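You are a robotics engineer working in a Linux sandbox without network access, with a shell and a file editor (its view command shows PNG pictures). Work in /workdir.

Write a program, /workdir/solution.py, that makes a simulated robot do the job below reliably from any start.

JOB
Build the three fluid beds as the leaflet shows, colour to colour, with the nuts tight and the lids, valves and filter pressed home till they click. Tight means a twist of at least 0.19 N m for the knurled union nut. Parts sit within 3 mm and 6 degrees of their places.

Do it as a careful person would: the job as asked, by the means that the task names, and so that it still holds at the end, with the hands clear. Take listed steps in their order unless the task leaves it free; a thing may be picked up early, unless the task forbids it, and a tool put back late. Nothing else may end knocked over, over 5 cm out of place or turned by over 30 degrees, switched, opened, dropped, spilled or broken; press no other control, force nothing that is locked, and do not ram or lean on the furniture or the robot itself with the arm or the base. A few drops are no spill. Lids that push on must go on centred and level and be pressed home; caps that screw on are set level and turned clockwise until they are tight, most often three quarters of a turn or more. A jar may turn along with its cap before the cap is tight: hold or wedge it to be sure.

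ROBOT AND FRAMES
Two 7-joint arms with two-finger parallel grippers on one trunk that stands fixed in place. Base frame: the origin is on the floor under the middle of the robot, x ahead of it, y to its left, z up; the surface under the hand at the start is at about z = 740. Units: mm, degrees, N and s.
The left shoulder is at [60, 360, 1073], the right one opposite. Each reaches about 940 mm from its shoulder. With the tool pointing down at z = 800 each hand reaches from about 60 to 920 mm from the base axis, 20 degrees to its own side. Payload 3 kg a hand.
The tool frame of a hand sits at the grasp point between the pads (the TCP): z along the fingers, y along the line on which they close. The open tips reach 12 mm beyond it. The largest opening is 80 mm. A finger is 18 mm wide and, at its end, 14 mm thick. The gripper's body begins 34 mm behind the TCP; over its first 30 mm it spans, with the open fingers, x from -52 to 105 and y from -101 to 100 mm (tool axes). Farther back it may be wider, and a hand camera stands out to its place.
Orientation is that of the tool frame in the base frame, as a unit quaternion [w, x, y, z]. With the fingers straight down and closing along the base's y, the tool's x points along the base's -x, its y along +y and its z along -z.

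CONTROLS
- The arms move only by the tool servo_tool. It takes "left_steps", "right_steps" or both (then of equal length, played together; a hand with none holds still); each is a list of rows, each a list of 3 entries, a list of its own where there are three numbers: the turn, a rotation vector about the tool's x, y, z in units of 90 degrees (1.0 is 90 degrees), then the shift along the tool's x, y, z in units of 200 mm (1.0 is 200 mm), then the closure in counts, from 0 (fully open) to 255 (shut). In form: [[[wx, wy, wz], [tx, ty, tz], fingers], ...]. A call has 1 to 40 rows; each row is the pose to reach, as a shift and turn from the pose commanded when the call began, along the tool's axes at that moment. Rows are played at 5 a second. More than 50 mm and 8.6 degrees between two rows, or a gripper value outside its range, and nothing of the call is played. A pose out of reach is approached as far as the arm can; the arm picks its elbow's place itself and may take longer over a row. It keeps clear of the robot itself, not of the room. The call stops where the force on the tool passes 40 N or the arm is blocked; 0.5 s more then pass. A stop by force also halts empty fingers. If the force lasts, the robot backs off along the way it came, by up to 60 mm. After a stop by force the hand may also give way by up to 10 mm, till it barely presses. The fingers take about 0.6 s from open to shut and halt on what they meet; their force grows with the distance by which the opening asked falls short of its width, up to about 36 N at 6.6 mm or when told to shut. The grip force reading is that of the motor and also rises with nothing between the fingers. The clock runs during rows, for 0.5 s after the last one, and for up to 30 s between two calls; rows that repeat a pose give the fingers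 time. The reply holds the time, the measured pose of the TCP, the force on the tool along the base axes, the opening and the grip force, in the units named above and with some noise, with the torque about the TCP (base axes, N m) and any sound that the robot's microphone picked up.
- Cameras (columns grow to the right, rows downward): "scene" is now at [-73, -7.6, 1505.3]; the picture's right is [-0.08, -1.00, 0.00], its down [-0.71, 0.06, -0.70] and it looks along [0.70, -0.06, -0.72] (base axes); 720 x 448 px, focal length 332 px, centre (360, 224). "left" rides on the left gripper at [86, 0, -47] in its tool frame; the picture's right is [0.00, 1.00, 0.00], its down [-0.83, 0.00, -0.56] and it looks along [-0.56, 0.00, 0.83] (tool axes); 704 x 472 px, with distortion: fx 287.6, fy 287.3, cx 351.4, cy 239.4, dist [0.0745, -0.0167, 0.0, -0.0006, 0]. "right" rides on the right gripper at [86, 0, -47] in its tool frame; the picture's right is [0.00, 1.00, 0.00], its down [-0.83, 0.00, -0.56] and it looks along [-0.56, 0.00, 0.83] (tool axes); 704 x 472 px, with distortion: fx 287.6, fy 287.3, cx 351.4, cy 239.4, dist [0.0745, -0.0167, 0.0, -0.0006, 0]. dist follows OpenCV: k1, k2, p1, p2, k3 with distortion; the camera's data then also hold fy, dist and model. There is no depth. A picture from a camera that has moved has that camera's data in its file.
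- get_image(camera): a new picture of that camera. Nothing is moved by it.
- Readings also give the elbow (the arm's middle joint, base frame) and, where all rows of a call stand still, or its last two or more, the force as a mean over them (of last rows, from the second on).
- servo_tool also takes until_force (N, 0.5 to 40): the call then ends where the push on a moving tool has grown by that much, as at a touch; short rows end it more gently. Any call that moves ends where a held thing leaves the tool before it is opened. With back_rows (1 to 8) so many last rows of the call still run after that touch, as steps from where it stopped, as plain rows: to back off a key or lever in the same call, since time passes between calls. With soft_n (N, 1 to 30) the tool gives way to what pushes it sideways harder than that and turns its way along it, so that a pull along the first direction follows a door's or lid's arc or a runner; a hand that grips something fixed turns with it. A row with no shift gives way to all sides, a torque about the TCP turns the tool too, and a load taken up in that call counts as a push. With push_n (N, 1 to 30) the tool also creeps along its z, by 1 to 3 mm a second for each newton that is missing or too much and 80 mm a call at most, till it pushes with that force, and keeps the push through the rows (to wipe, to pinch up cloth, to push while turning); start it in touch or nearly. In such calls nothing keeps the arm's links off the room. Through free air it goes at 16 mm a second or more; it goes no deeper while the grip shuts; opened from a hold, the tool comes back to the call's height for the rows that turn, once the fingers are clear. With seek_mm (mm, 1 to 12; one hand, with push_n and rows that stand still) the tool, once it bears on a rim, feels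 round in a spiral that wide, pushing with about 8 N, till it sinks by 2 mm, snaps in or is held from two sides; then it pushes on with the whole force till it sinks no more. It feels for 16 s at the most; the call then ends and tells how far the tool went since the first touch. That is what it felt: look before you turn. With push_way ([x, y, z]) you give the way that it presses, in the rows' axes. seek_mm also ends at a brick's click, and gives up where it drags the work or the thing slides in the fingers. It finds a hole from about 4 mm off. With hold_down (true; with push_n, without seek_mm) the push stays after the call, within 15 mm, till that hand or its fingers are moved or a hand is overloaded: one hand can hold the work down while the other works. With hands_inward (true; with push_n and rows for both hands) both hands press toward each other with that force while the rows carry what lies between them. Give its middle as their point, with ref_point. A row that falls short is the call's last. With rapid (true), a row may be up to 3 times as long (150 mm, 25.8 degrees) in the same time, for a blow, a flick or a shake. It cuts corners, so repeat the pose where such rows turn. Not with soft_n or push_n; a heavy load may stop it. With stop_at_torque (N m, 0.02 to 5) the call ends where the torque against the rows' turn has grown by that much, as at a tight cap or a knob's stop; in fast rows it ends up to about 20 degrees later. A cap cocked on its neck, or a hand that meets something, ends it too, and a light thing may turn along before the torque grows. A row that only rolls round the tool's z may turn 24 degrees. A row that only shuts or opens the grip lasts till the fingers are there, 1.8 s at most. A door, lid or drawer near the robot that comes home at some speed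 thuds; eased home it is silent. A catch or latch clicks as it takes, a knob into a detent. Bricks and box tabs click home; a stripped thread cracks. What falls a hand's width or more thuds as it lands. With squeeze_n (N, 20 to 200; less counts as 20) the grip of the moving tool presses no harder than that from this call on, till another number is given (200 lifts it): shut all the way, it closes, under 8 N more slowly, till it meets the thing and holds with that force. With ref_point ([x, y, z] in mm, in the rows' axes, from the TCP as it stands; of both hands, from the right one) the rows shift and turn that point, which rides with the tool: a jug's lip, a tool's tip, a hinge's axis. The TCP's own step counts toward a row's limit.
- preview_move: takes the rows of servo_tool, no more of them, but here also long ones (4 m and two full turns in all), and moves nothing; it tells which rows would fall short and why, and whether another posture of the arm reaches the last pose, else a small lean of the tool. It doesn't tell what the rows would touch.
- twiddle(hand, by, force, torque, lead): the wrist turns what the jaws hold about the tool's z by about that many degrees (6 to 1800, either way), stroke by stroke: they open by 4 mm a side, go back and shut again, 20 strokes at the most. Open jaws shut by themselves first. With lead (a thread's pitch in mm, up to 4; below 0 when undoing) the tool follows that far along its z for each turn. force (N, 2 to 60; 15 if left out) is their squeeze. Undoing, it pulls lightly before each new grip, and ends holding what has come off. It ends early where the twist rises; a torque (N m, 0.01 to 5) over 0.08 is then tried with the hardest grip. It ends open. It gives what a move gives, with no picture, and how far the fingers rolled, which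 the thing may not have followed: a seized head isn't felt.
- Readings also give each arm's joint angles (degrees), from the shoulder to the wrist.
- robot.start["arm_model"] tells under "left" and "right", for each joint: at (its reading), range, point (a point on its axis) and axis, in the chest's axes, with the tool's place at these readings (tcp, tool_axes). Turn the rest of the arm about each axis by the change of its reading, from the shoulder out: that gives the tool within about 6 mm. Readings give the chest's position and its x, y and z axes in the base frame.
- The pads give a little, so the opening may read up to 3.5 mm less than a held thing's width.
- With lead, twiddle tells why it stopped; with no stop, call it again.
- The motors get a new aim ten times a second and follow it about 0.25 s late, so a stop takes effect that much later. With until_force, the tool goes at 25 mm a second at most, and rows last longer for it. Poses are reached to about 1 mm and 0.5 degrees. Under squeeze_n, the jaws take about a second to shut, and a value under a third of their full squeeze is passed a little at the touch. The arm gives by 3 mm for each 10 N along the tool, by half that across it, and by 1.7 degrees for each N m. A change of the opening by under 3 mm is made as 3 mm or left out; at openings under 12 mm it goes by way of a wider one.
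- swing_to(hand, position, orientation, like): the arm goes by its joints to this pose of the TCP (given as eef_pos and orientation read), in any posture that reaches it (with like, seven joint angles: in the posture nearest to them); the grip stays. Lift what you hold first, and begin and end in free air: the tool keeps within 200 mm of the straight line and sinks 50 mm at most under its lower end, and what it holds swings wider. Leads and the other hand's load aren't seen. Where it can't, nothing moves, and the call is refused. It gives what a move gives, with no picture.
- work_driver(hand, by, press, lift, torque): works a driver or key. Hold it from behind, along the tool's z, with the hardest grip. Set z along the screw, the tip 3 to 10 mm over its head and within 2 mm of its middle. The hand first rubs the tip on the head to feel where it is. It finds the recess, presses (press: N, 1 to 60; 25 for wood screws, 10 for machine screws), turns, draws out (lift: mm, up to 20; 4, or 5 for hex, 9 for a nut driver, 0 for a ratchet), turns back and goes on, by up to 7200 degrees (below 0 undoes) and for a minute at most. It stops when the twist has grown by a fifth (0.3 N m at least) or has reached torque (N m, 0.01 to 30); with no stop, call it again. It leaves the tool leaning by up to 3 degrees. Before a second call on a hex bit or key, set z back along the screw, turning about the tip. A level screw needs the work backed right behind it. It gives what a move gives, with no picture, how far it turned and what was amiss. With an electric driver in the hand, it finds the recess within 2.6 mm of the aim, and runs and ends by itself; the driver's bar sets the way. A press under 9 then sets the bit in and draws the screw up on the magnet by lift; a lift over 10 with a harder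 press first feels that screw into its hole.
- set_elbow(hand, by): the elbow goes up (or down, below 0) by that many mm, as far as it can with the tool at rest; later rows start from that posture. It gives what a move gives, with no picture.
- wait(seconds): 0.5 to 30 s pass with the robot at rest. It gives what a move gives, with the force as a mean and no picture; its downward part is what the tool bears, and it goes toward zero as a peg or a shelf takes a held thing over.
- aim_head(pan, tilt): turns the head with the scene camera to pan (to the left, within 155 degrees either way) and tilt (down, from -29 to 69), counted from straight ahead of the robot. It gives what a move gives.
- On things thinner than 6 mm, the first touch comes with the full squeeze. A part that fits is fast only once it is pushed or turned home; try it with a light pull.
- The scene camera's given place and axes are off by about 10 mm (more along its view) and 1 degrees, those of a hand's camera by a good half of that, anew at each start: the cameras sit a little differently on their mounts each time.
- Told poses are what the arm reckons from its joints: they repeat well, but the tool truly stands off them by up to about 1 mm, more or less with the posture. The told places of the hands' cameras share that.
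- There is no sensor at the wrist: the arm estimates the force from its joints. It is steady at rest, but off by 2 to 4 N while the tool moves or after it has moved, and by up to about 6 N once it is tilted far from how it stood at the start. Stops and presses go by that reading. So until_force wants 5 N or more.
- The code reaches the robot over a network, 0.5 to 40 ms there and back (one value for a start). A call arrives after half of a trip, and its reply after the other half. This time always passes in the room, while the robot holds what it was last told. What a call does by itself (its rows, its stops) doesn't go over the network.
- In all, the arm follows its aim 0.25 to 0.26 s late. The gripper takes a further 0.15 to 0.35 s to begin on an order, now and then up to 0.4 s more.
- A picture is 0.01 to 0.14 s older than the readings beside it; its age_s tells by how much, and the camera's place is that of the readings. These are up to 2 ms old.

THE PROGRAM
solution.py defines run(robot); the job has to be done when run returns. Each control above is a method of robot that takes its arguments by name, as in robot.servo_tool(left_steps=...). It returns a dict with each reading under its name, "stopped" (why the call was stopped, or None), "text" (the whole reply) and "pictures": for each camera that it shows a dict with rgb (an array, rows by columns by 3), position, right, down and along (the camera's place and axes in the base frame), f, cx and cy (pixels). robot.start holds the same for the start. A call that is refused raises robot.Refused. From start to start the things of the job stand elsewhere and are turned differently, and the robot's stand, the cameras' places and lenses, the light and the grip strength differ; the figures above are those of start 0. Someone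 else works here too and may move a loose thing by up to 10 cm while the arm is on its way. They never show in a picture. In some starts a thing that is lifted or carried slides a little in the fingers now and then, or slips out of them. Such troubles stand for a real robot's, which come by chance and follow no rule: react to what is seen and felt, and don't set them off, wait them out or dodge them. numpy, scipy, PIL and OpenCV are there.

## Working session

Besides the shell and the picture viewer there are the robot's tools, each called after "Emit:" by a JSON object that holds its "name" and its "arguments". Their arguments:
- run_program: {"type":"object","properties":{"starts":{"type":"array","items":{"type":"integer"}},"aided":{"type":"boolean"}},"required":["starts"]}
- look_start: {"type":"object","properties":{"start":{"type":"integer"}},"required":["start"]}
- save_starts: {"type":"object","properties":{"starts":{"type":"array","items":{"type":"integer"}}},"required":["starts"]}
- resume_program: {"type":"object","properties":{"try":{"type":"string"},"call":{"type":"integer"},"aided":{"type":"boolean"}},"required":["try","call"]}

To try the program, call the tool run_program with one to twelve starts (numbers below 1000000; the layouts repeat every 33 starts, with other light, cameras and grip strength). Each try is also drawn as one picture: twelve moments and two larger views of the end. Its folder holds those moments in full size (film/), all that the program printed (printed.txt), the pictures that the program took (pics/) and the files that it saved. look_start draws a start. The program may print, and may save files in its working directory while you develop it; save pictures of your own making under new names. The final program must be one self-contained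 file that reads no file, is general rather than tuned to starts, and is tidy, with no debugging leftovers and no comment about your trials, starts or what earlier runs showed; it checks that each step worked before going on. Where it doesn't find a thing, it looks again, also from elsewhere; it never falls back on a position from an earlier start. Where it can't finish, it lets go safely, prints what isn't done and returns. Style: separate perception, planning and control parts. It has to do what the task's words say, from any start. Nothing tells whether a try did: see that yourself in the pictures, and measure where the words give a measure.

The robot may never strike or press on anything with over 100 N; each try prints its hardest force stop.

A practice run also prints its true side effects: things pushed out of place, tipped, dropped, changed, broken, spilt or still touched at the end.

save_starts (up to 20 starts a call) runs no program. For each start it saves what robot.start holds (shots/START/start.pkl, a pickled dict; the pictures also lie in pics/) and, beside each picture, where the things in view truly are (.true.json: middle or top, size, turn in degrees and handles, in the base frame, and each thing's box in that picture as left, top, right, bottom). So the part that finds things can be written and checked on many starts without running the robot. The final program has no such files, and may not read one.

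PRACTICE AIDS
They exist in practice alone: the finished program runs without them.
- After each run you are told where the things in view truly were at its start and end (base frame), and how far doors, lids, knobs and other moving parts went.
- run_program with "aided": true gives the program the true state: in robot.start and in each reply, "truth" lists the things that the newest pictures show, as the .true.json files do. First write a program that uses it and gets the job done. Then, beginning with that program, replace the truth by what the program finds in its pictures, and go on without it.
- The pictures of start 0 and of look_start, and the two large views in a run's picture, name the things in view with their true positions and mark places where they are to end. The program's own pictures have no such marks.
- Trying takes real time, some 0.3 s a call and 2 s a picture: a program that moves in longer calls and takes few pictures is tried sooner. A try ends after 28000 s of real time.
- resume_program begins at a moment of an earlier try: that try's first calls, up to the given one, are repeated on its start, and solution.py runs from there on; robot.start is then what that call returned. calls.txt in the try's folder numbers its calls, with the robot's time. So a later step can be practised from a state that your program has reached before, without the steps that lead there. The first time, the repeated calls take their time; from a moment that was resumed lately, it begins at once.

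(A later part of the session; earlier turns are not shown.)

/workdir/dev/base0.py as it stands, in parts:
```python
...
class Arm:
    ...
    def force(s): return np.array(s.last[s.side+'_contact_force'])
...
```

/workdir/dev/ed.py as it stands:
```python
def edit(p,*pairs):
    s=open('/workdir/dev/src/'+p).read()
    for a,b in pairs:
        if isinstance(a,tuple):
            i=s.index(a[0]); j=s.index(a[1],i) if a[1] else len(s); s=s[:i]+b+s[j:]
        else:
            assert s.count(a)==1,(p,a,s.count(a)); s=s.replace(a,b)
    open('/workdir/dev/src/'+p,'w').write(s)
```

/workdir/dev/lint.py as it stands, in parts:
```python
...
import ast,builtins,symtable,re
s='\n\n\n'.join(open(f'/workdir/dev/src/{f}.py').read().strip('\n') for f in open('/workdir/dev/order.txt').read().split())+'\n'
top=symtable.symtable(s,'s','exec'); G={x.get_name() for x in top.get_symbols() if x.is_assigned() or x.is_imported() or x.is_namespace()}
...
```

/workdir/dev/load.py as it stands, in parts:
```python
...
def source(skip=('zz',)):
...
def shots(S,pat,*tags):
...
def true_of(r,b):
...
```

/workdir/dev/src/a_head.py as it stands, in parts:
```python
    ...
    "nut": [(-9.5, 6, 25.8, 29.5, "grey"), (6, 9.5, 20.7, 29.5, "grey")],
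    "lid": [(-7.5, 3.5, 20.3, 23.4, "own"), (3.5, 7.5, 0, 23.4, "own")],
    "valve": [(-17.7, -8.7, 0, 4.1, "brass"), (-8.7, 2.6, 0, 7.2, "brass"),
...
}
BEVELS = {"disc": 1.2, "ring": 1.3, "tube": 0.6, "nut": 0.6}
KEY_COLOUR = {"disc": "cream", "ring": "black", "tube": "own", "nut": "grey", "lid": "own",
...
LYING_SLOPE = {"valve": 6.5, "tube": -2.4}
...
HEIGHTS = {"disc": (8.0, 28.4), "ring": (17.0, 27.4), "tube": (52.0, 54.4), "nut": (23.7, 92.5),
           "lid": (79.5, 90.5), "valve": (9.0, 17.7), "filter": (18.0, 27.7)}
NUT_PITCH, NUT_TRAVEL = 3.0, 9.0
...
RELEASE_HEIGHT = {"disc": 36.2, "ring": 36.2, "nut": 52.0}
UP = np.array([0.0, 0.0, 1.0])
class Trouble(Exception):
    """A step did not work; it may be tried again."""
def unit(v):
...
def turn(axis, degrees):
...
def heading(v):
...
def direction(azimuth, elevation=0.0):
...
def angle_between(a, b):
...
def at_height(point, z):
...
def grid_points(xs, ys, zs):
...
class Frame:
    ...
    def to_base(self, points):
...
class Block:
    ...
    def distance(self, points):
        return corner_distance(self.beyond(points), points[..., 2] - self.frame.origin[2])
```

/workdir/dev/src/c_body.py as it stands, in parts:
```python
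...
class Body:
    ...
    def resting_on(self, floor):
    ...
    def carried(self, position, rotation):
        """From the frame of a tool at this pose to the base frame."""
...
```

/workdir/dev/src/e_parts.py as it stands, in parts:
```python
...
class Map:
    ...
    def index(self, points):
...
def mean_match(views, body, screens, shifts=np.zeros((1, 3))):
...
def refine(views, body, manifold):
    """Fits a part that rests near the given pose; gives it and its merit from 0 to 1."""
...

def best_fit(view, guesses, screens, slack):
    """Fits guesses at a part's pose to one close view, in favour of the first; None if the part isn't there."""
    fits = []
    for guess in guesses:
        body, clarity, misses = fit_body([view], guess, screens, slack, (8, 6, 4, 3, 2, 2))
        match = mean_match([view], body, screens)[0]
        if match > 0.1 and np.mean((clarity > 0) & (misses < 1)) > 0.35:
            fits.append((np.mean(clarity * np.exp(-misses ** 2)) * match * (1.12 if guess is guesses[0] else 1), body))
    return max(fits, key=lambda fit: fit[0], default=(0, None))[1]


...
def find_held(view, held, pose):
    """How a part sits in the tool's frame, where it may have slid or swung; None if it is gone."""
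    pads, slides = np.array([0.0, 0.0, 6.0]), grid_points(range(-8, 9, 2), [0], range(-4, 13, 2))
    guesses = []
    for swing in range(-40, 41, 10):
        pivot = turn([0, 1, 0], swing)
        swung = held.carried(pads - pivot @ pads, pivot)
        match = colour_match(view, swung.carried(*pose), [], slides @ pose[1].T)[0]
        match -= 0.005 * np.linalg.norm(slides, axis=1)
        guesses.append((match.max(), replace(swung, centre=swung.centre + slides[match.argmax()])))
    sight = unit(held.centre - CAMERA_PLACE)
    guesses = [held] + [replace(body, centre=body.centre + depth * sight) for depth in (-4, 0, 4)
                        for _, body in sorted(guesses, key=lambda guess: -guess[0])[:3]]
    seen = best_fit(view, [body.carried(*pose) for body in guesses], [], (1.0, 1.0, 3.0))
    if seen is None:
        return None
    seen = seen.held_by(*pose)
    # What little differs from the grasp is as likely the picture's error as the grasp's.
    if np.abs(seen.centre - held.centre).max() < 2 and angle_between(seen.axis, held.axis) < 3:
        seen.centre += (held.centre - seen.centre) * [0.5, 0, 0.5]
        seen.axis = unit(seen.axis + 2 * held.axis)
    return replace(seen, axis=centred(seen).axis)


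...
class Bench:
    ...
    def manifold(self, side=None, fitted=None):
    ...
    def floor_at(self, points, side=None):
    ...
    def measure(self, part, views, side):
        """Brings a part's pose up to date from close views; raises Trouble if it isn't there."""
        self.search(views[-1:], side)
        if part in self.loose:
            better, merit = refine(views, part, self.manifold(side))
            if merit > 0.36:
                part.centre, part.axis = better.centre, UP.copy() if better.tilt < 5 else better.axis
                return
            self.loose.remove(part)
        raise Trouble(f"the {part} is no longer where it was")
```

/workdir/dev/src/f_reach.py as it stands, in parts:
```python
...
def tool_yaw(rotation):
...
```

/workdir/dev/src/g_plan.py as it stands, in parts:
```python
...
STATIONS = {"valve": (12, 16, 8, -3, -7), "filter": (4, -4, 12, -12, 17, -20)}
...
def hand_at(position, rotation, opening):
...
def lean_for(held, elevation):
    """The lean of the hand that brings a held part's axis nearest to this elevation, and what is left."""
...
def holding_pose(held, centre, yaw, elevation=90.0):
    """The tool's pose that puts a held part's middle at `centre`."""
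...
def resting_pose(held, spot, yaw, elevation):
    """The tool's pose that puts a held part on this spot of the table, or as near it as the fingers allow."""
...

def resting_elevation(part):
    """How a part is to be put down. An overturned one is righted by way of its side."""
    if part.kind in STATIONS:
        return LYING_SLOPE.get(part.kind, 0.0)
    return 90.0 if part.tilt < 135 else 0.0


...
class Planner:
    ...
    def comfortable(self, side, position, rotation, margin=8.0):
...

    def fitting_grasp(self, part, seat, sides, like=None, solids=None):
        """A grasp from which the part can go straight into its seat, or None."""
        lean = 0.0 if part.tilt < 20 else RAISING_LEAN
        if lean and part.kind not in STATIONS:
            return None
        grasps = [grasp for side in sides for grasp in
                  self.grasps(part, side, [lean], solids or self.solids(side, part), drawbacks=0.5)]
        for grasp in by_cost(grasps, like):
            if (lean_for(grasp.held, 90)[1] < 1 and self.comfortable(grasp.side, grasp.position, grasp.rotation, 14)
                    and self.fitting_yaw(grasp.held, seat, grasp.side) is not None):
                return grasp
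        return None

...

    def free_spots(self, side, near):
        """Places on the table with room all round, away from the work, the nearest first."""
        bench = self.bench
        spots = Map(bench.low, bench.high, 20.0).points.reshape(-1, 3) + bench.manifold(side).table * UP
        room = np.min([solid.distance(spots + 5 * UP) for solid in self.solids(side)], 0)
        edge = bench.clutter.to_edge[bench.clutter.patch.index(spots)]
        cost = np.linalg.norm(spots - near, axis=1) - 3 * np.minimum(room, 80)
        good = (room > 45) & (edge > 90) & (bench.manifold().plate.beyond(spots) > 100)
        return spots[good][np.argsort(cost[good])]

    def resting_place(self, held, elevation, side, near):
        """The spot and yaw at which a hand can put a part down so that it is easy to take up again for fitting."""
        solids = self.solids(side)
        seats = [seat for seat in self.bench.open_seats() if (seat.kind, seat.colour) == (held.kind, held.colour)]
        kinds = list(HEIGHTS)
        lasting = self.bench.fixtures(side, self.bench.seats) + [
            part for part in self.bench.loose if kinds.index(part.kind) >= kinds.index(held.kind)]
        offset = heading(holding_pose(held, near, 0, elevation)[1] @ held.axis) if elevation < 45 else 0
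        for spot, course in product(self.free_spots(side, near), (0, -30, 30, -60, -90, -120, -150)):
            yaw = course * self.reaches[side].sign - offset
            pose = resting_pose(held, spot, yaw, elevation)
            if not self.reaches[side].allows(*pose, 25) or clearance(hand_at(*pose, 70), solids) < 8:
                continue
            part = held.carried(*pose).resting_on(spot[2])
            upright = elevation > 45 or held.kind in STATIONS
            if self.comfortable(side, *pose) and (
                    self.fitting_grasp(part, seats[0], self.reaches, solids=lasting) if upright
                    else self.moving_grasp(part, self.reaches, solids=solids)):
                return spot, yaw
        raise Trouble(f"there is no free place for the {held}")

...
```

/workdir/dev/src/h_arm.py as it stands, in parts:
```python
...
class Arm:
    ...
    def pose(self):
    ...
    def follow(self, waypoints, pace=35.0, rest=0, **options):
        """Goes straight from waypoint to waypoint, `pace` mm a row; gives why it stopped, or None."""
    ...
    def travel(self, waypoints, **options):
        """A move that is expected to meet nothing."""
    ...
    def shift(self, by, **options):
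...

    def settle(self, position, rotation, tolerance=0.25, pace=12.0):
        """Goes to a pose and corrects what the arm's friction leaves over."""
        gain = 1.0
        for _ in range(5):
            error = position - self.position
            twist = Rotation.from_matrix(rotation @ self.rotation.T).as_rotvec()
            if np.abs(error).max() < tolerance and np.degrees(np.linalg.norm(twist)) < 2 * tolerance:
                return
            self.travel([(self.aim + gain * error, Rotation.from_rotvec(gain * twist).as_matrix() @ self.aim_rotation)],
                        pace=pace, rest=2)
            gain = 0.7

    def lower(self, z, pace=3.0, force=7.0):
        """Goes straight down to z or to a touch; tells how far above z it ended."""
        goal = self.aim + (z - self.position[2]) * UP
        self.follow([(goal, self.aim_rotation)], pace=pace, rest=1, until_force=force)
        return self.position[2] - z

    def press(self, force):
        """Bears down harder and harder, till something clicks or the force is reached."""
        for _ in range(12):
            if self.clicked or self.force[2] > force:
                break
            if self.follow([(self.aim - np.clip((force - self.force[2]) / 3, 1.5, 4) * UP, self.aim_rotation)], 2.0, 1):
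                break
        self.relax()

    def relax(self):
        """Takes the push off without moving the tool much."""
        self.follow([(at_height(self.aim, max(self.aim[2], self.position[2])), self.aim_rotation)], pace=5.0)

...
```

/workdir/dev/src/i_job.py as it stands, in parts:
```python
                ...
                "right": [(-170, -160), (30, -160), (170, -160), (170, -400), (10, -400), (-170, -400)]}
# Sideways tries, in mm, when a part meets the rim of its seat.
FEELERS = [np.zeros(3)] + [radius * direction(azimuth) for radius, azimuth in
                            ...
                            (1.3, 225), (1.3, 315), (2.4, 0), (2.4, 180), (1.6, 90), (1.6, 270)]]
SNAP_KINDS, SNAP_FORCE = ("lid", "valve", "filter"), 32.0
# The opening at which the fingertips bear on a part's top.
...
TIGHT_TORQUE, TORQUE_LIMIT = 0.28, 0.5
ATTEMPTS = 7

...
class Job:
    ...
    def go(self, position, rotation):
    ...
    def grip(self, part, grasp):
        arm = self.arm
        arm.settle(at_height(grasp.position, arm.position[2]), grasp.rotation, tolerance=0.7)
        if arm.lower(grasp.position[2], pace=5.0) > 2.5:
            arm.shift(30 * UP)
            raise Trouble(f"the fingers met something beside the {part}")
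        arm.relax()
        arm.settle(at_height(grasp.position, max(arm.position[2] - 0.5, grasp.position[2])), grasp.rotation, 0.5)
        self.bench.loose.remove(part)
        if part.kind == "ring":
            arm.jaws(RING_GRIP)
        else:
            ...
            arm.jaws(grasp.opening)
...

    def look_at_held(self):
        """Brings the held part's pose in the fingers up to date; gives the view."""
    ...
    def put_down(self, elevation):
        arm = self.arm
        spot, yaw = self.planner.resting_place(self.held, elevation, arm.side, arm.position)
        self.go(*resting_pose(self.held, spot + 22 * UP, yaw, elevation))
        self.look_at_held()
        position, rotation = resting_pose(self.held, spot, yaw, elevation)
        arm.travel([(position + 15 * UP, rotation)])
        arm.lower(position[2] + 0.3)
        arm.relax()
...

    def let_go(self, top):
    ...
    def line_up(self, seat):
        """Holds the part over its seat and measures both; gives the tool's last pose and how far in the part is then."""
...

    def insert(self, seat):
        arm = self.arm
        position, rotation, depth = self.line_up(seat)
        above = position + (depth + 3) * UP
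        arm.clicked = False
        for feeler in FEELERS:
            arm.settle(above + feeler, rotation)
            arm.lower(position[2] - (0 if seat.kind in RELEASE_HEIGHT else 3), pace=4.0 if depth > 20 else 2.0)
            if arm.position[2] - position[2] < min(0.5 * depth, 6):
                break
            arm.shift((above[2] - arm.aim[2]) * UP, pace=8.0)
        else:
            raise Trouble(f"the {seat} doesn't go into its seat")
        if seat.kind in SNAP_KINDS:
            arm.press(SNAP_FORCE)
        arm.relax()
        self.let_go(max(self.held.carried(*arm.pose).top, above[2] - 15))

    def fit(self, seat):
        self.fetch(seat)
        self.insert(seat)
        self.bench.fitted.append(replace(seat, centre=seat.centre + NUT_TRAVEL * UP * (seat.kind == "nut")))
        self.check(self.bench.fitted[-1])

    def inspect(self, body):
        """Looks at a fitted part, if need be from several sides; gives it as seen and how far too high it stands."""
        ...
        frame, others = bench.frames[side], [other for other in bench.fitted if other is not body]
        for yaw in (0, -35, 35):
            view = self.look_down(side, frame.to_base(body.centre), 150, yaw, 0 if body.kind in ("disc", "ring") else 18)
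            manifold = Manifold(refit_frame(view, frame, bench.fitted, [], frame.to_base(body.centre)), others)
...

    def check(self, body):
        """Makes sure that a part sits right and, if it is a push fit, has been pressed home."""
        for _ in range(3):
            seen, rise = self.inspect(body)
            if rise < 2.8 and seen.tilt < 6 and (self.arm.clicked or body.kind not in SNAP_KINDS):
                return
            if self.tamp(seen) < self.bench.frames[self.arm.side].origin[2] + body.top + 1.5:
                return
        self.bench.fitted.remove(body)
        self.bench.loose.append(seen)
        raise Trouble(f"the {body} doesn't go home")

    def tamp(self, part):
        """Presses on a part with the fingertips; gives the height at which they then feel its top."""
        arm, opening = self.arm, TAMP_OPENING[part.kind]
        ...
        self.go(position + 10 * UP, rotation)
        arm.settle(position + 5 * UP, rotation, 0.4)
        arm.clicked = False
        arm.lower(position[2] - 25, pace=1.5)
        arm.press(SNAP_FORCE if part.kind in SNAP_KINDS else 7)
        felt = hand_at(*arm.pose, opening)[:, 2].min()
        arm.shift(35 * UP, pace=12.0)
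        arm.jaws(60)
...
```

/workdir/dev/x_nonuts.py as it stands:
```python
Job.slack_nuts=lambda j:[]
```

```bash
cd /workdir/dev; cat > /tmp/e.py <<'EOF'
import sys; sys.path.insert(0,'/workdir/dev')
from ed import edit
edit('a_head.py',('"tube": 0.6, "nut": 0.6}','"tube": 0.6, "nut": 0.6, "lid": 1.2, "valve": 0.6}'),
 ('''self.frame.origin[2])

@dataclass(eq=False)
class Body''','''self.frame.origin[2])


@dataclass(eq=False)
class Body'''))
edit('e_parts.py',
 (('    # What little differs from the grasp','    return replace(seen, axis=centred'),'''    # One picture tells little of the depth and the swing, so small changes in them count for less.
    depth = (seen.centre - held.centre) @ sight
    if abs(depth) < 4.5 and angle_between(seen.axis, held.axis) < 5:
        seen.centre -= (0.75 if held.kind == "valve" else 0.5) * depth * sight
        seen.axis = unit(seen.axis + 3 * held.axis)
'''),
 ('''def best_fit(view''','''def settled(body, eye, floor):
    """The part as it would rest on this floor and look the same from the eye, if that is near its pose."""
    lying = direction(heading(body.axis), LYING_SLOPE.get(body.kind, 0.0))
    resting = replace(body, axis=max((UP, -UP, lying), key=lambda axis: axis @ body.axis)).resting_on(floor)
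    rise, sight = resting.centre[2] - body.centre[2], eye - body.centre
    if abs(rise) > 2.5 or angle_between(resting.axis, body.axis) > 8:
        return body
    return replace(resting, centre=body.centre + sight * rise / sight[2])


def best_fit(view'''),
 (('            better, merit = refine(views, part','            self.loose.remove(part)'),'''            manifold, shifts = self.manifold(side), grid_points(range(-10, 11), range(-10, 11), [0])
            rest = partial(settled, eye=views[-1].place, floor=self.floor_at(part.centre, side))
            moved = replace(part, centre=part.centre + shifts[mean_match(views, part, [manifold], shifts).argmax()])
            better, merit = max((refine(views, guess, manifold) for guess in (part, moved)), key=lambda fit: fit[1])
            if merit > 0.36:
                part.centre, part.axis = rest(better).centre, rest(better).axis
                return
'''))
edit('g_plan.py',
 ('''def resting_elevation(part):''','''def likeliest_offset(misses, yaw):
    """Where to try next for a seat that was missed at these offsets. The camera errs most along its sight."""
    offsets = grid_points(np.arange(-5, 5.1, 0.25), np.arange(-3, 3.1, 0.25), [0])
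    chance = 1 / (1 + (offsets[:, 0] / 2) ** 2 + offsets[:, 1] ** 2) ** 2
    offsets = offsets @ turn(UP, yaw).T
    for miss in misses:
        chance *= 1 - 0.8 * np.exp(-(np.linalg.norm(offsets - miss * [1, 1, 0], axis=1) / 1.05) ** 4)
    return offsets[chance.argmax()]


def resting_elevation(part):'''),
 ('''    def fitting_grasp(self, part, seat, sides, like=None, solids=None):''','''    def fitting_grasp(self, part, seat, sides, like=None, solids=None, margin=14.0):'''),
 ('''            if (lean_for(grasp.held, 90)[1] < 1 and self.comfortable(grasp.side, grasp.position, grasp.rotation, 14)
''','''            if (lean_for(grasp.held, 90)[1] < 1
                    and self.comfortable(grasp.side, grasp.position, grasp.rotation, margin if like is None else 8)
'''),
 ('''    def free_spots(self, side, near):
        """Places on the table with room all round, away from the work, the nearest first."""
        bench = self.bench
''','''    def free_spots(self, side):
        """Places on the table with room all round, away from the work; first those before the manifold."""
        bench = self.bench
        near = bench.frames[side].to_base([-190, 130 * self.reaches[side].sign, 0])
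'''),
 ('''    def resting_place(self, held, elevation, side, near):''','''    def resting_place(self, held, elevation, side):'''),
 ('holding_pose(held, near, 0, elevation)','holding_pose(held, UP, 0, elevation)'),
 ('product(self.free_spots(side, near), (0, -30, 30, -60, -90, -120, -150))','product(self.free_spots(side)[:150], (0, -30, 30, -60, -90))'),
 ('solids=lasting) if upright','solids=lasting, margin=18) if upright'))
edit('h_arm.py',
 (('    def settle(','    def lower('),'''    def settle(self, position, rotation, tolerance=(0.35, 0.35, 1.5)):
        """Goes to a pose and corrects what the arm's friction leaves over."""
        for gain in (1.0, 0.6, 0.6):
            error = position - self.position
            twist = Rotation.from_matrix(rotation @ self.rotation.T).as_rotvec()
            if np.all(np.abs(error) < tolerance) and np.degrees(np.linalg.norm(twist)) < 0.7:
                return
            self.travel([(self.aim + gain * error, Rotation.from_rotvec(gain * twist).as_matrix() @ self.aim_rotation)],
                        pace=12.0, rest=2)

'''),
 ('''    def press(self, force):
        """Bears down harder and harder, till something clicks or the force is reached."""
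        for _ in range(12):
            if self.clicked or self.force[2] > force:
                break
            if self.follow([(self.aim - np.clip((force - self.force[2]) / 3, 1.5, 4) * UP, self.aim_rotation)], 2.0, 1):
''','''    def press(self, force, lowest):
        """Bears down harder and harder, till something clicks or the force or the lowest height is reached."""
        for _ in range(16):
            if self.clicked or self.force[2] > force or self.position[2] < lowest:
                break
            if self.follow([(self.aim - np.clip((force - self.force[2]) / 4, 1.5, 4) * UP, self.aim_rotation)], 2.0, 1):
'''))
edit('i_job.py',
 (('# Sideways tries','SNAP_KINDS, SNAP'),''),
 ('''ATTEMPTS = 7''','''ATTEMPTS, TOUCHES = 7, 24'''),
 ('tolerance=0.7)','(0.7, 0.7, 2))'),
 ('''elevation, arm.side, arm.position)
        self.go(*resting_pose(self.held, spot + 22 * UP, yaw, elevation))
        self.look_at_held()
        position, rotation = resting_pose(self.held, spot, yaw, elevation)
        arm.travel([(position + 15 * UP, rotation)])
''','''elevation, arm.side)
        position, rotation = resting_pose(self.held, spot, yaw, elevation)
        self.go(position + 22 * UP, rotation)
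'''),
 (('    def insert(self, seat):','    def fit(self, seat):'),'''    def insert(self, seat):
        """Lowers the held part into its seat; where it meets the rim instead, it is lifted and tried close by."""
        arm = self.arm
        position, rotation, depth = self.line_up(seat)
        above, misses = position + (depth + 3) * UP, []
        entered = position[2] + (depth - 1.3 if seat.kind in STATIONS else min(depth / 2, 6))
        arm.clicked = False
        while arm.position[2] > position[2] + min(depth / 2, 6) and not arm.clicked:
            if len(misses) == TOUCHES:
                raise Trouble(f"the {seat} doesn't go into its seat")
            if misses:
                arm.shift((above[2] - arm.aim[2]) * UP, pace=8.0)
            arm.settle(above + likeliest_offset(misses, tool_yaw(rotation)), rotation)
            arm.lower(position[2] - (0 if seat.kind in RELEASE_HEIGHT else 3), pace=4.0 if depth > 20 else 2.0)
            misses.append(arm.position - position)
            if seat.kind in SNAP_KINDS and arm.position[2] < entered:
                arm.press(SNAP_FORCE, position[2] - 4)
                entered = arm.position[2] - 1.3
        arm.relax()
        self.let_go(max(self.held.carried(*arm.pose).top, above[2] - 15))

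'''),
 ('''        for _ in range(3):
            seen, rise = self.inspect(body)
''','''        home = self.bench.frames[self.arm.side].origin[2] + body.top
        for _ in range(3):
            seen, rise = self.inspect(body)
'''),
 ('''            if self.tamp(seen) < self.bench.frames[self.arm.side].origin[2] + body.top + 1.5:
                return
        self.bench.fitted.remove(body)
        self.bench.loose.append(seen)
''','''            rise = self.tamp(seen, home)
            if abs(rise) < 2:
                return
            if rise < 0:
                break
        else:
            self.bench.loose.append(seen)
        self.bench.fitted.remove(body)
'''),
 ('''    def tamp(self, part):
        """Presses on a part with the fingertips; gives the height at which they then feel its top."""''','''    def tamp(self, part, home):
        """Presses on a part with the fingertips; tells how far above the height `home` they then feel its top."""'''),
 ('''        arm.settle(position + 5 * UP, rotation, 0.4)
        arm.clicked = False
        arm.lower(position[2] - 25, pace=1.5)
        arm.press(SNAP_FORCE if part.kind in SNAP_KINDS else 7)
        felt = hand_at(*arm.pose, opening)[:, 2].min()
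''','''        arm.settle(position + 5 * UP, rotation)
        arm.clicked, end = False, position[2] + home - part.top
        arm.lower(end - 4, pace=1.5)
        arm.press(SNAP_FORCE if part.kind in SNAP_KINDS else 7, end - 3)
        felt = arm.position[2] - end
'''),
 ('for yaw in (0, -35, 35):','for yaw in (-25, 25, 0):'),
 ('150, yaw, 0 if body.kind in ("disc", "ring") else 18)','150, yaw * self.arm.reach.sign,\n                                  0 if body.kind in ("disc", "ring") else 18)'))
EOF
python /tmp/e.py; cat > t_meas.py <<'EOF'
from load import *
S=source(); prev=None; E={}
for r in shots(S,sys.argv[1],'take'):
    b=r['subject']; v=r['view']
    views=[prev['view'],v] if prev and r['n']-prev['n']<6 and prev['subject'].kind==b.kind else [v]; prev=r
    B=object.__new__(S.Bench); B.frames={r['side']:r['frame']}; B.fitted=r['fitted']; B.loose=[b]; B.rack=None; B.search=lambda *a:None
    t=true_of(r,b); t0=time.time()
    try: B.measure(b,views,r['side'])
    except S.Trouble as e: print(r['file'],e,t and t['centre']-b.centre); continue
    if t and (len(sys.argv)>2 or np.abs(b.centre-t['centre']).max()>2): print(r['file'],len(views),b,b.centre-t['centre'],round(b.tilt),t['tilt'],'%.2fs'%(time.time()-t0))
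EOF
python t_meas.py 019_start6 v; python t_check.py '01[89]_start6'; python t_dims.py '01[89]_start6' lid "pass" "SHAPES['lid']=[(-7.5,3.5,20.3,23.6,'own'),(3.5,7.5,0,23.6,'own')]"; python lint.py
```

```text
019_start6/v0571.pkl 1 valve [-0.01  0.64  1.08] 84 84 0.05s
019_start6/v0574.pkl 2 valve [0.06 0.65 0.45] 85 84 0.06s
019_start6/v0613.pkl 1 valve [ 0.5   0.13 -0.49] 84 84 0.04s
019_start6/v0616.pkl 2 valve [ 0.4   0.05 -0.4 ] 83 84 0.05s
019_start6/v0632.pkl 1 valve [1.12 0.29 0.42] 81 84 0.04s
019_start6/v0635.pkl 2 valve [0.5  0.26 0.05] 86 84 0.05s
019_start6/v0679.pkl 1 valve [-0.35  0.82 -0.37] 86 84 0.04s
019_start6/v0682.pkl 2 valve [-0.47  0.78 -0.38] 85 84 0.06s
019_start6/v0699.pkl 1 valve [-0.51  0.84 -0.04] 86 84 0.04s
019_start6/v0702.pkl 2 valve [-0.48  0.82 -0.94] 86 84 0.05s
019_start6/v0706.pkl 2 valve [-0.49  1.01 -1.93] 87 84 0.05s
019_start6/v0709.pkl 2 valve [-0.47  1.05  0.14] 86 84 0.05s
019_start6/v0726.pkl 1 valve [-3.77  2.45 -0.05] 88 84 0.04s
019_start6/v0728.pkl 2 valve [-3.68  2.53 -0.42] 88 84 0.05s
019_start6/v0732.pkl 2 valve [-2.27  1.82 -0.57] 102 84 0.05s
019_start6/v0750.pkl 1 valve [-5.29 -0.13  0.15] 88 84 0.03s
019_start6/v0753.pkl 2 valve [-4.94 -0.06  0.07] 87 84 0.05s
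019_start6/v0775.pkl 1 valve [ 0.05  0.21 -0.08] 87 84 0.04s
019_start6/v0778.pkl 2 valve [-0.19  0.21  0.51] 85 84 0.05s
019_start6/v0795.pkl 1 valve [-0.36  1.56 -0.35] 86 84 0.03s
019_start6/v0798.pkl 2 valve [-0.27  1.46 -1.05] 83 84 0.05s
019_start6/v0840.pkl 1 filter [-0.3  -0.14  0.5 ] 91 90 0.04s
019_start6/v0843.pkl 2 filter [-0.22  0.1  -0.83] 89 90 0.06s
018_start6/v0505.pkl purple lid   [-0.01  0.04 -2.31] tilt 0.7 edges 0.89 col 0.75  0.13s [ 0.17 -0.31  0.17]
018_start6/v0534.pkl green lid    [-0.01  0.05 -2.43] tilt 0.9 edges 0.86 col 0.73  0.13s [ 0.26 -0.11  0.15]
018_start6/v0568.pkl orange lid   [-0.    0.01 -2.12] tilt 0.7 edges 0.80 col 0.75  0.14s [ 0.   -0.19  0.1 ]
019_start6/v0604.pkl valve NONE
019_start6/v0606.pkl valve NONE
019_start6/v0608.pkl valve NONE
019_start6/v0662.pkl valve        [0.01 0.07 2.63] tilt 11.5 edges 0.71 col 0.78  0.17s [ 0.28  0.13 -0.16]
019_start6/v0771.pkl valve        [ 0.01 -0.01  0.28] tilt 2.5 edges 0.81 col 0.81  0.18s [0.07 0.03 0.46]
019_start6/v0823.pkl valve        [-0.    0.01 -0.08] tilt 2.0 edges 0.49 col 0.49  0.18s [0.12 0.04 0.8 ]
019_start6/v0860.pkl filter       [0.02 0.04 0.27] tilt 2.2 edges 0.67 col 0.85  0.22s [ 0.3  -0.23  0.74]
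018_start6/v0491.pkl purple lid   [-0.81  0.65 -0.16] [ 0.03  0.   -0.  ] 0.12s 3.6/3 0.7/0 2.1/2 2.3/2
018_start6/v0519.pkl green lid    [-0.56  0.84  0.07] [-0.24 -0.    0.  ] 0.12s 4.4/7 4.2/7 1.0/2 0.4/1
018_start6/v0552.pkl orange lid   [-0.33  0.81 -0.06] [0.5 0.  0. ] 0.12s 0.9/1 0.2/1 3.4/2 2.9/2
018_start6/v0582.pkl valve        [-3.72  0.21  2.  ] [ 1.8   0.   -1.33] 0.16s 0.8/0 1.3/1 0.2/1 0.5/0
018_start6/v0683.pkl valve        [-0.08 -0.12 -0.69] [ 0.03 -0.   -0.02] 0.16s 3.9/2 2.9/2 2.6/1 4.2/2
018_start6/v0702.pkl valve        [-0.5  -0.07  0.84] [ 0.28  0.   -0.22] 0.16s 1.3/0 0.3/3 1.8/0 1.1/1
018_start6/v0806.pkl valve        [ 2.33  0.52 -0.68] [ 0.14  0.   -0.11] 0.17s 0.6/1 0.1/1 0.1/0 1.2/2
018_start6/v0827.pkl valve        [-2.11  0.37 -0.1 ] [ 0.81  0.   -0.6 ] 0.16s 0.6/0 0.1/0 0.8/0 0.8/2
018_start6/v0920.pkl valve        [ 0.03 -0.55 -0.82] [ 0.25 -0.   -0.18] 0.16s 1.9/4 2.3/4 1.7/4 1.6/4
018_start6/v0939.pkl valve        [-0.71  0.71  0.5 ] [ 0.29  0.   -0.22] 0.17s 2.5/0 0.5/3 1.9/0 1.5/0
019_start6/v0587.pkl valve        [-3.71  0.43  1.64] [ 0.23  0.   -0.18] 0.17s 0.6/2 0.1/0 0.4/0 3.8/6
019_start6/v0624.pkl valve        [-3.52  0.67  0.67] [-0.05  0.    0.46] 0.17s 2.7/1 3.9/4 4.3/4 1.9/1
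019_start6/v0644.pkl valve        [-0.48  0.12 -0.04] [ 3.14  0.   -2.33] 0.16s 1.5/1 1.0/1 3.8/2 0.6/3
019_start6/v0690.pkl valve        [-2.39  0.4   8.71] [ -5.98   0.   -20.71] 0.15s 0.1/1 16.4/1 1.8/0 12.3/7
019_start6/v0717.pkl valve        [1.75 0.28 7.63] [-10.07   0.   -28.28] 0.15s 7.5/16 10.0/0 7.4/27 11.0/10
019_start6/v0741.pkl valve        [-1.29  0.28  5.73] [ -5.3    0.   -38.48] 0.15s 5.9/20 11.1/4 6.9/19 7.8/9
019_start6/v0762.pkl valve        [1.53 0.31 4.27] [ 2.86  0.   -2.24] 0.17s 3.1/6 3.0/6 0.6/1 0.4/2
019_start6/v0786.pkl valve        [ 0.36  0.57 -0.11] [-0.38  0.   -0.8 ] 0.14s 3.1/12 0.6/1 2.4/9 1.5/6
019_start6/v0806.pkl valve        [-0.45  0.74  0.15] [ 0.31  0.   -0.23] 0.17s 0.3/0 0.3/2 0.5/1 0.8/1
019_start6/v0851.pkl filter       [-0.5   0.97  0.51] [ 0.42  0.   -0.38] 0.21s 1.0/2 0.4/0 0.6/1 0.6/1
pass
[[-2.85  0.63  0.79  2.27  0.79  0.  ]
 [-2.27  0.7   1.49  1.74  0.73  0.  ]
 [-3.19  0.7   1.45  2.6   0.78  0.  ]
 [-1.83  0.59  1.15  0.07  0.68  1.  ]
 [-2.59  0.78  1.78  1.52  0.79  1.  ]
 [-2.36  0.06  1.78  1.73  0.84  1.  ]]
SHAPES['lid']=[(-7.5,3.5,20.3,23.6,'own'),(3.5,7.5,0,23.6,'own')]
[[-3.47  0.67  1.2   2.14  0.83  0.  ]
 [-2.8   0.86  1.84  1.66  0.77  0.  ]
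 [-3.79  0.68  1.84  2.5   0.77  0.  ]
 [-2.67  0.6   2.15  0.28  0.66  1.  ]
 [-2.79  0.94  2.04  1.18  0.86  1.  ]
 [-2.77  0.13  2.32  1.63  0.84  1.  ]]
long lines [1117, 1354, 1387, 1392, 1703, 1789, 1831]Traceback (most recent call last):
  File "/tmp/e.py", line 3, in <module>
    edit('a_head.py',('"tube": 0.6, "nut": 0.6}','"tube": 0.6, "nut": 0.6, "lid": 1.2, "valve": 0.6}'),
    ~~~~^^^^^^^^^^^^^^^^^^^^^^^^^^^^^^^^^^^^^^^^^^^^^^^^^^^^^^^^^^^^^^^^^^^^^^^^^^^^^^^^^^^^^^^^^^^^^^^
     ('''self.frame.origin[2])
     ^^^^^^^^^^^^^^^^^^^^^^^^^
    ...<5 lines>...
    @dataclass(eq=False)
    ^^^^^^^^^^^^^^^^^^^^
    class Body'''))
    ^^^^^^^^^^^^^^^
  File "/workdir/dev/ed.py", line 7, in edit
    assert s.count(a)==1,(p,a,s.count(a)); s=s.replace(a,b)
           ^^^^^^^^^^^^^
AssertionError: ('a_head.py', 'self.frame.origin[2])\n\n@dataclass(eq=False)\nclass Body', 0)
```

```bash
cd /workdir/dev; python - <<'EOF'
s=open('/tmp/e.py').read()
i=s.index(",\n ('''self.frame.origin[2])"); j=s.index("edit('e_parts.py'")
open('/tmp/e.py','w').write(s[:i]+')\n'+s[j:])
EOF
python /tmp/e.py && (python t_meas.py 019_start6 v | cut -c13- | paste - - ; python t_check.py '018_start6' | grep lid; python t_dims.py '01[89]_start6' lid "pass" "SHAPES['lid']=[(-7.5,3.5,20.3,23.2,'own'),(3.5,7.5,0,23.2,'own')]" "BEVELS['lid']=1.6"; python lint.py)
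```

```text
0571.pkl 1 valve [-0.01  0.57  0.39] 84 84 0.08s	0574.pkl 2 valve [0.01 0.63 0.39] 84 84 0.11s
0613.pkl 1 valve [0.5  0.19 0.39] 84 84 0.07s	0616.pkl 2 valve [0.35 0.4  0.39] 84 84 0.11s
0632.pkl 1 valve [0.65 0.23 0.39] 84 84 0.06s	0635.pkl 2 valve [0.5  0.24 0.39] 84 84 0.11s
0679.pkl 1 valve [-0.35  0.81  0.16] 84 84 0.07s	0682.pkl 2 valve [-0.36  0.46  0.16] 84 84 0.11s
0699.pkl 1 valve [-0.51  0.84  0.16] 84 84 0.07s	0702.pkl 2 valve [-0.47  0.82  0.16] 84 84 0.11s
0706.pkl 2 valve [-0.54  1.07  0.16] 84 84 0.11s	0709.pkl 2 valve [-0.5   1.12  0.16] 84 84 0.11s
0726.pkl 1 valve [-0.73  0.63  0.16] 84 84 0.07s	0728.pkl 2 valve [-0.68  0.72  0.16] 84 84 0.11s
0732.pkl 2 valve [-0.37  0.72  0.16] 84 84 0.11s	0750.pkl 1 valve [-0.02  1.79  0.16] 84 84 0.07s
0753.pkl 2 valve [0.05 1.51 0.16] 84 84 0.11s	0775.pkl 1 valve [0.05 0.24 0.16] 84 84 0.07s
0778.pkl 2 valve [-0.07  0.99  0.16] 84 84 0.11s	0795.pkl 1 valve [-0.38  1.57  0.16] 84 84 0.07s
0798.pkl 2 valve [-0.21  1.47  0.16] 84 84 0.11s	0840.pkl 1 filter [-0.32 -0.13 -0.18] 90 90 0.07s
0843.pkl 2 filter [-0.17  0.05 -0.18] 90 90 0.13s	
018_start6/v0505.pkl purple lid   [-0.02  0.04 -1.19] tilt 0.6 edges 0.84 col 0.73  0.15s [ 0.17 -0.31  0.17]
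018_start6/v0534.pkl green lid    [-0.02  0.03 -1.34] tilt 0.9 edges 0.80 col 0.71  0.15s [ 0.26 -0.11  0.15]
018_start6/v0568.pkl orange lid   [-0.01  0.01 -1.05] tilt 0.5 edges 0.82 col 0.75  0.15s [ 0.   -0.19  0.1 ]
018_start6/v0491.pkl purple lid   [-0.28  0.64 -1.21] [0.46 0.   0.  ] 0.13s 1.9/0 1.7/0 1.1/1 0.8/1
018_start6/v0519.pkl green lid    [-0.14  0.85 -0.38] [ 0.37 -0.    0.  ] 0.13s 0.8/2 0.2/1 0.0/1 0.0/1
018_start6/v0552.pkl orange lid   [-0.1   0.7  -0.87] [ 0.54 -0.    0.  ] 0.13s 0.7/1 1.5/0 1.6/1 1.1/1
pass
[[ 0.65  0.61 -1.96  1.26  0.74  0.  ]
 [ 0.02  0.85 -0.5   1.4   0.73  0.  ]
 [ 0.63  0.73 -1.43  1.72  0.76  0.  ]
 [-2.04  0.66  0.19  0.17  0.69  1.  ]
 [ 0.05  1.15 -2.08 -0.25  0.97  1.  ]
 [ 0.69  0.47 -2.37 -0.32  0.93  1.  ]]
SHAPES['lid']=[(-7.5,3.5,20.3,23.2,'own'),(3.5,7.5,0,23.2,'own')]
[[ 1.35  0.62 -2.45  1.13  0.77  0.  ]
 [ 0.77  0.86 -1.05  1.25  0.76  0.  ]
 [ 1.41  0.74 -1.99  1.5   0.81  0.  ]
 [-1.22  0.66 -0.73  0.14  0.73  1.  ]
 [ 0.77  1.14 -2.9  -0.19  0.97  1.  ]
 [ 1.41  0.47 -3.18 -0.26  0.93  1.  ]]
BEVELS['lid']=1.6
[[ 1.62  0.63 -2.58  2.1   0.79  0.  ]
 [ 2.22  0.94 -2.45 -0.45  0.73  0.  ]
 [ 1.85  0.73 -2.26  2.28  0.89  0.  ]
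 [-1.31  0.69 -1.03  0.17  0.7   1.  ]
 [ 1.14  1.18 -3.67 -0.51  0.94  1.  ]
 [ 1.62  0.49 -3.78 -0.48  0.89  1.  ]]
long lines [1131, 1380, 1413, 1418, 1723, 1807]
```

```bash
cd /workdir/dev; sed -i 's/"lid": 1.2, "valve"/"lid": 1.1, "valve"/; s/(-7.5, 3.5, 20.3, 23.4, "own"), (3.5, 7.5, 0, 23.4, "own")/(-7.5, 3.5, 20.3, 23.5, "own"), (3.5, 7.5, 0, 23.5, "own")/' src/a_head.py; ./build.sh dbg RESUME=/workdir/runs/018_start6/ck568.pkl CAP=12 MAXT=3 EXTRA=x_nonuts.py
```

```text
2129 lines
```

Emit:
{"name": "resume_program", "arguments": {"try": "018_start6", "call": 568, "aided": true}}

```text
start 6: the program ran to its end; ended at 1177 s after 153 calls; force stops 0; side effects: none; picture: runs/020_start6/film.png
truly, at the start (base frame, mm): porous disc middle [515.0, 97.0, 745.0], turned -138.0 degrees; sealing ring middle [411.0, 113.0, 744.0], turned -13.0 degrees; powder tube middle [761.0, -228.0, 771.0], turned -17.0 degrees; porous disc middle [641.0, 466.0, 745.0], turned -92.0 degrees; sealing ring middle [840.0, 324.0, 744.0], turned 10.0 degrees; powder tube middle [559.0, -237.0, 771.0], turned -170.0 degrees; porous disc middle [477.0, 345.0, 745.0], turned 178.0 degrees; sealing ring middle [723.0, 246.0, 744.0], turned -3.0 degrees; powder tube middle [469.0, -101.0, 771.0], turned 1.0 degrees; knurled union nut middle [468.0, -375.0, 749.0], turned 138.0 degrees; dust lid middle [695.0, 150.0, 747.0], turned 42.0 degrees; needle valve middle [365.0, 46.0, 748.0], turned -152.0 degrees; knurled union nut middle [448.0, -16.0, 749.0], turned 47.0 degrees; dust lid middle [602.0, 309.0, 747.0], turned -67.0 degrees; needle valve middle [680.0, -146.0, 748.0], turned 175.0 degrees; knurled union nut middle [764.0, -398.0, 749.0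], turned -138.0 degrees
truly, at the end (base frame, mm): powder tube middle [626.0, 130.0, 820.0], turned -48.0 degrees; powder tube middle [626.0, 35.0, 820.0], turned 160.0 degrees; powder tube middle [626.0, -60.0, 820.0], turned -59.0 degrees; knurled union nut middle [627.0, 35.0, 801.0], turned 171.0 degrees; dust lid middle [626.0, 130.0, 847.0], turned 56.0 degrees; needle valve middle [564.0, 130.0, 778.0], turned -101.0 degrees; knurled union nut middle [627.0, 130.0, 792.0], turned 32.0 degrees; dust lid middle [626.0, 35.0, 847.0], turned -37.0 degrees; needle valve middle [563.0, 35.0, 777.0], turned -169.0 degrees; knurled union nut middle [627.0, -60.0, 801.0], turned -104.0 degrees; dust lid middle [626.0, -60.0, 847.0], turned -43.0 degrees; needle valve middle [563.0, -60.0, 777.0], turned 154.0 degrees; air filter middle [593.0, -123.0, 787.0], turned -110.0 degrees; thick washer middle [550.0, -480.0, 744.0], turned -90.0 degrees; cavity insert middle [570.0, -555.0, 749.0], turned -87.0 degrees; thick washer middle [610.0, -480.0, 744.0], turned -90.0 degrees
The three fluid beds are built.
real 293 cpu 114
```

```bash
cd /workdir; awk '/inhand/{p=1} /check/{p=0} p||/seen|tamp|held|put_down/' runs/020_start6/log.txt | sed 's/ q \[[^]]*\]//; s/STOP stopped in row \([0-9]*\).*measured one/STOP\1/; s/  */ /g' | cut -c1-170; awk '{if (NR>1 && $2-p>12) print p, $0; p=$2}' runs/020_start6/log.txt | cut -c1-100
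```

```text
 582 964 held valve [ 3. -0. 17.4] t143 h180 left yaw -62 lean -47 open 29
 585 969 inhand valve [ 3. -0. 17.4] -> [ 2.1 0.6 16.9] swing 0.2 tilt 0.3 true [564.0, 131.0, 802.0] tilt 2 err [-0.4 -0.2 0.8]
 585 969 lined aim [563.4 130. 777.2] nominal [563.5 129.9 777.2] depth 8.7
 586 970 . servo l 4 [555. 129.9 803.7] F [ 0.4 -0.1 1.4] Mz -0.11 w 16.8 
 587 972 . servo l 3 [555. 129.1 803.8] F [0. 0. 0.7] Mz -0.1 w 16.8 
 588 973 . servo l 9 until_f [554.8 129.5 798.7] F [ 0.1 -1.4 1.8] Mz 0.01 w 16.8 STOP stopped in row 5 (left hand): the force on the tool changed by as much as was asked
 589 974 . servo l 3 [554.9 129.5 797.9] F [-1.4 0. 9.9] Mz 0.04 w 16.8 
 590 975 . servo l 3 [555.4 129.3 796.3] F [-1.8 0.8 14.7] Mz 0.06 w 16.8 
 591 976 . servo l 3 [555.7 129.1 792.9] F [-1. 2.2 14.9] Mz 0.01 w 16.8 heard: snap
 592 977 . servo l 2 [555.7 129. 792.9] F [2.6 0.1 0.7] Mz 0.0 w 16.8 
 593 978 . servo l 1 [555.7 129. 792.9] F [2.4 0.2 1. ] Mz -0.01 w 16.8 
 594 979 . servo l 2 [554.8 129.1 792.8] F [ 0.1 -0.3 1.7] Mz -0.04 w 26.7 
 595 980 . servo l 3 [554.8 129.5 818.3] F [-0.3 -0.8 1.6] Mz -0.04 w 26.7 
 597 982 seen valve [563.3 130.1 780.2] t1 h53 rise 2.7 true [564.0, 130.0, 778.0] tilt 4 err [-0.7 0.1 2.2]
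 614 1014 held valve [-12.5 0. 6.7] t97 h0 right yaw -249 lean 0 open 29
 614 1014 put_down 6.5
 634 1047 held valve [ 3.1 -0. 16.5] t144 h180 right yaw 31 lean -47 open 29
 637 1052 inhand valve [ 3.1 -0. 16.5] -> [ 2.2 1.2 15.2] swing 0.7 tilt 0.6 true [562.0, 36.0, 803.0] tilt 2 err [0.4 1.6 0.6]
 637 1052 lined aim [562.4 36. 777.4] nominal [562.3 36. 777. ] depth 8.7
 638 1053 . servo r 4 [555.1 34.8 802.7] F [-0.5 0. 1.3] Mz 0.1 w 16.8 
 639 1054 . servo r 3 [555.2 34.8 802.7] F [ 0.3 -0.5 0.7] Mz 0.13 w 16.8 
 640 1056 . servo r 9 until_f [555.1 35.3 797.8] F [0.8 1.4 0.8] Mz -0.01 w 16.8 STOP stopped in row 6 (right hand): the force on the tool changed by as much as was asked
 641 1057 . servo r 3 [555. 35.3 797.8] F [-0.9 -0.9 10.3] Mz -0.02 w 16.8 
 642 1058 . servo r 3 [555. 35.3 796.4] F [-1.6 -1.3 15.2] Mz -0.01 w 16.8 
 643 1059 . servo r 3 [555.9 35.4 794.8] F [-0.5 -2.4 21.8] Mz 0.07 w 16.8 
 644 1060 . servo r 3 [556.3 35.5 791.1] F [ 0.3 -2.1 18.6] Mz -0.07 w 16.8 heard: snap
 645 1061 . servo r 2 [556.3 35.5 791.1] F [4.1 1.4 1.9] Mz -0.04 w 16.8 
 646 1062 . servo r 1 [556.3 35.5 791.1] F [4. 1.3 1.8] Mz -0.03 w 16.8 
 647 1063 . servo r 2 [555.2 35.4 791.2] F [1.1 1.5 2.5] Mz -0.01 w 26.7 
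 648 1064 . servo r 3 [555. 34.9 816.9] F [ 0.4 -0.5 0. ] Mz 0.09 w 26.7 
 650 1066 seen valve [562.3 35.7 778.4] t1 h-179 rise 1.2 true [563.0, 35.0, 777.0] tilt 1 err [-0.7 0.7 1.4]
 662 1089 held valve [-8.5 0. 11.4] t116 h0 right yaw 82 lean 20 open 29
 662 1089 put_down 6.5
 678 1118 held valve [ 3. -0. 16.6] t144 h180 right yaw -27 lean -47 open 29
 681 1123 inhand valve [ 3. -0. 16.6] -> [ 2. 0.1 15.3] swing 0.6 tilt 0.7 true [562.0, -59.0, 803.0] tilt 1 err [ 0.1 -0.1 0.8]
 681 1123 lined aim [562.3 -58.9 777.8] nominal [562.2 -59. 777. ] depth 8.7
 682 1124 . servo r 4 [555. -59. 802.3] F [0.9 0.4 0.8] Mz 0.24 w 16.8 
 683 1126 . servo r 8 until_f [554.7 -59.4 796.9] F [ 1.1 0.7 -1.8] Mz 0.13 w 16.8 STOP stopped in row 5 (right hand): the force on the tool changed by as much as was ask
 684 1127 . servo r 3 [554.6 -59.5 796.8] F [-0.4 -0.9 6.5] Mz 0.1 w 16.8 
 685 1128 . servo r 3 [554.9 -59.6 795.1] F [-0.5 -1.6 14.5] Mz -0.05 w 16.8 
 686 1129 . servo r 3 [555.5 -59.8 791.3] F [-0.8 -1.9 13.2] Mz 0.13 w 16.8 heard: snap
 687 1130 . servo r 2 [555.5 -59.8 791.3] F [ 2.6 -1.4 -1.8] Mz 0.12 w 16.8 
 688 1131 . servo r 1 [555.5 -59.8 791.3] F [ 2.8 -1.3 -2. ] Mz 0.13 w 16.8 
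 689 1132 . servo r 2 [554.6 -59.3 792.2] F [0.2 0. 0.4] Mz 0.13 w 26.7 
 690 1133 . servo r 3 [554.3 -59. 817.8] F [ 0.7 -0.3 -0.4] Mz 0.04 w 26.7 
 692 1135 seen valve [562.1 -59. 778.2] t2 h-178 rise 0.7 true [563.0, -60.0, 777.0] tilt 1 err [-0.9 1. 1.2]
 705 1154 held filter [ 1.1 -0. 7.6] t137 h180 right yaw -233 lean -47 open 38
 708 1159 inhand filter [ 1.1 -0. 7.6] -> [0.6 0.3 8.3] swing 0.5 tilt 0.4 true [592.0, -122.0, 813.0] tilt 1 err [-0.1 0.9 -0.5]
 708 1159 lined aim [ 592.3 -122.2 786.3] nominal [ 592.1 -122.1 786. ] depth 9.7
 709 1161 . servo r 4 [ 591.1 -127. 805.9] F [ 0. 2.6 -0.3] Mz 0.08 w 24.6 
 710 1163 . servo r 9 until_f [ 591.5 -127.2 794.3] F [-0.5 2. 0.9] Mz 0.04 w 24.6 STOP stopped in row 9 (right hand): the force on the tool changed by as much as was ask
 711 1164 . servo r 3 [ 591.9 -127.1 794. ] F [-1.3 2. 10.4] Mz 0.06 w 24.6 
 712 1165 . servo r 3 [ 591.1 -127.2 793.1] F [-3.2 1.9 18.6] Mz 0.12 w 24.6 heard: snap
 713 1166 . servo r 2 [ 591.1 -127.3 793.1] F [-0.3 2.2 0.4] Mz 0.13 w 24.6 
 714 1167 . servo r 1 [ 591.1 -127.3 793.1] F [-0.3 1.9 0. ] Mz 0.12 w 24.6 
 715 1168 . servo r 2 [ 591.1 -127.3 793.2] F [-0.3 2.1 -0.1] Mz 0.1 w 34.8 
 716 1170 . servo r 4 [ 591.2 -127.4 835.7] F [ 0.6 3.4 -0.8] Mz 0.2 w 34.8 
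 718 1172 seen filter [ 591.3 -122.3 788.3] t3 h-148 rise 2.0 true [593.0, -123.0, 787.0] tilt 0 err [-1.7 0.7 1.3]
0  569    945       . servo l 2 [624.7 -59.2 942.7] F [ 0.4 -0.1 -0.1] Mz -0.09 w 80.1 q [ 38  29   
```

```bash
cd /workdir/dev; cat > /tmp/e.py <<'EOF'
import sys; sys.path.insert(0,'/workdir/dev')
from ed import edit
edit('a_head.py',('"valve": (9.0, 17.7), "filter": (18.0, 27.7)','"valve": (9.3, 17.7), "filter": (18.8, 27.7)'))
edit('h_arm.py',(('    def press(','    def relax('),'''    def press(self, force, lowest):
        """Bears straight down harder and harder, till the force (less after a click) or a height is reached."""
        start = self.position
        for _ in range(16):
            missing = force * (0.7 if self.clicked else 1) - self.force[2]
            step = at_height(0.8 * (start - self.position), -np.clip(missing / 4, 1.5, 4))
            if missing < 0 or self.position[2] < lowest or self.follow([(self.aim + step, self.aim_rotation)], 2.0, 1):
                break
        self.relax()

'''))
EOF
python /tmp/e.py; ./build.sh dbg CAP=60 MAXT=10; df -h /workdir | tail -1; du -sh ../runs
cat > summ.sh <<'EOF'
#!/bin/bash
# summ.sh 021 : troubles, stops, sounds per run
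for d in /workdir/runs/$1_start*; do echo "== $(basename $d) $(tail -1 $d/printed.txt) | $(grep CKPT $d/log.txt | tail -1 | tr -s ' ') | aside $(grep -c put_down\  $d/log.txt) tamp $(grep -c ' tamp ' $d/log.txt) strokes $(grep -c twist $d/log.txt)"
grep -E "TROUBLE|REFUSED|Error|passed its limit|blocked|left the tool|heard: [^s]|out of reach" $d/log.txt | sed 's/ q \[[^]]*\]//; s/  */ /g; s/(the readings.*one//; s/stopped in //' | cut -c1-${2:-150} | head -${3:-14}; done
EOF
chmod +x summ.sh
```

```text
2129 lines
/dev/vda        252G  2.6G   79G   4% /
929M	../runs
```

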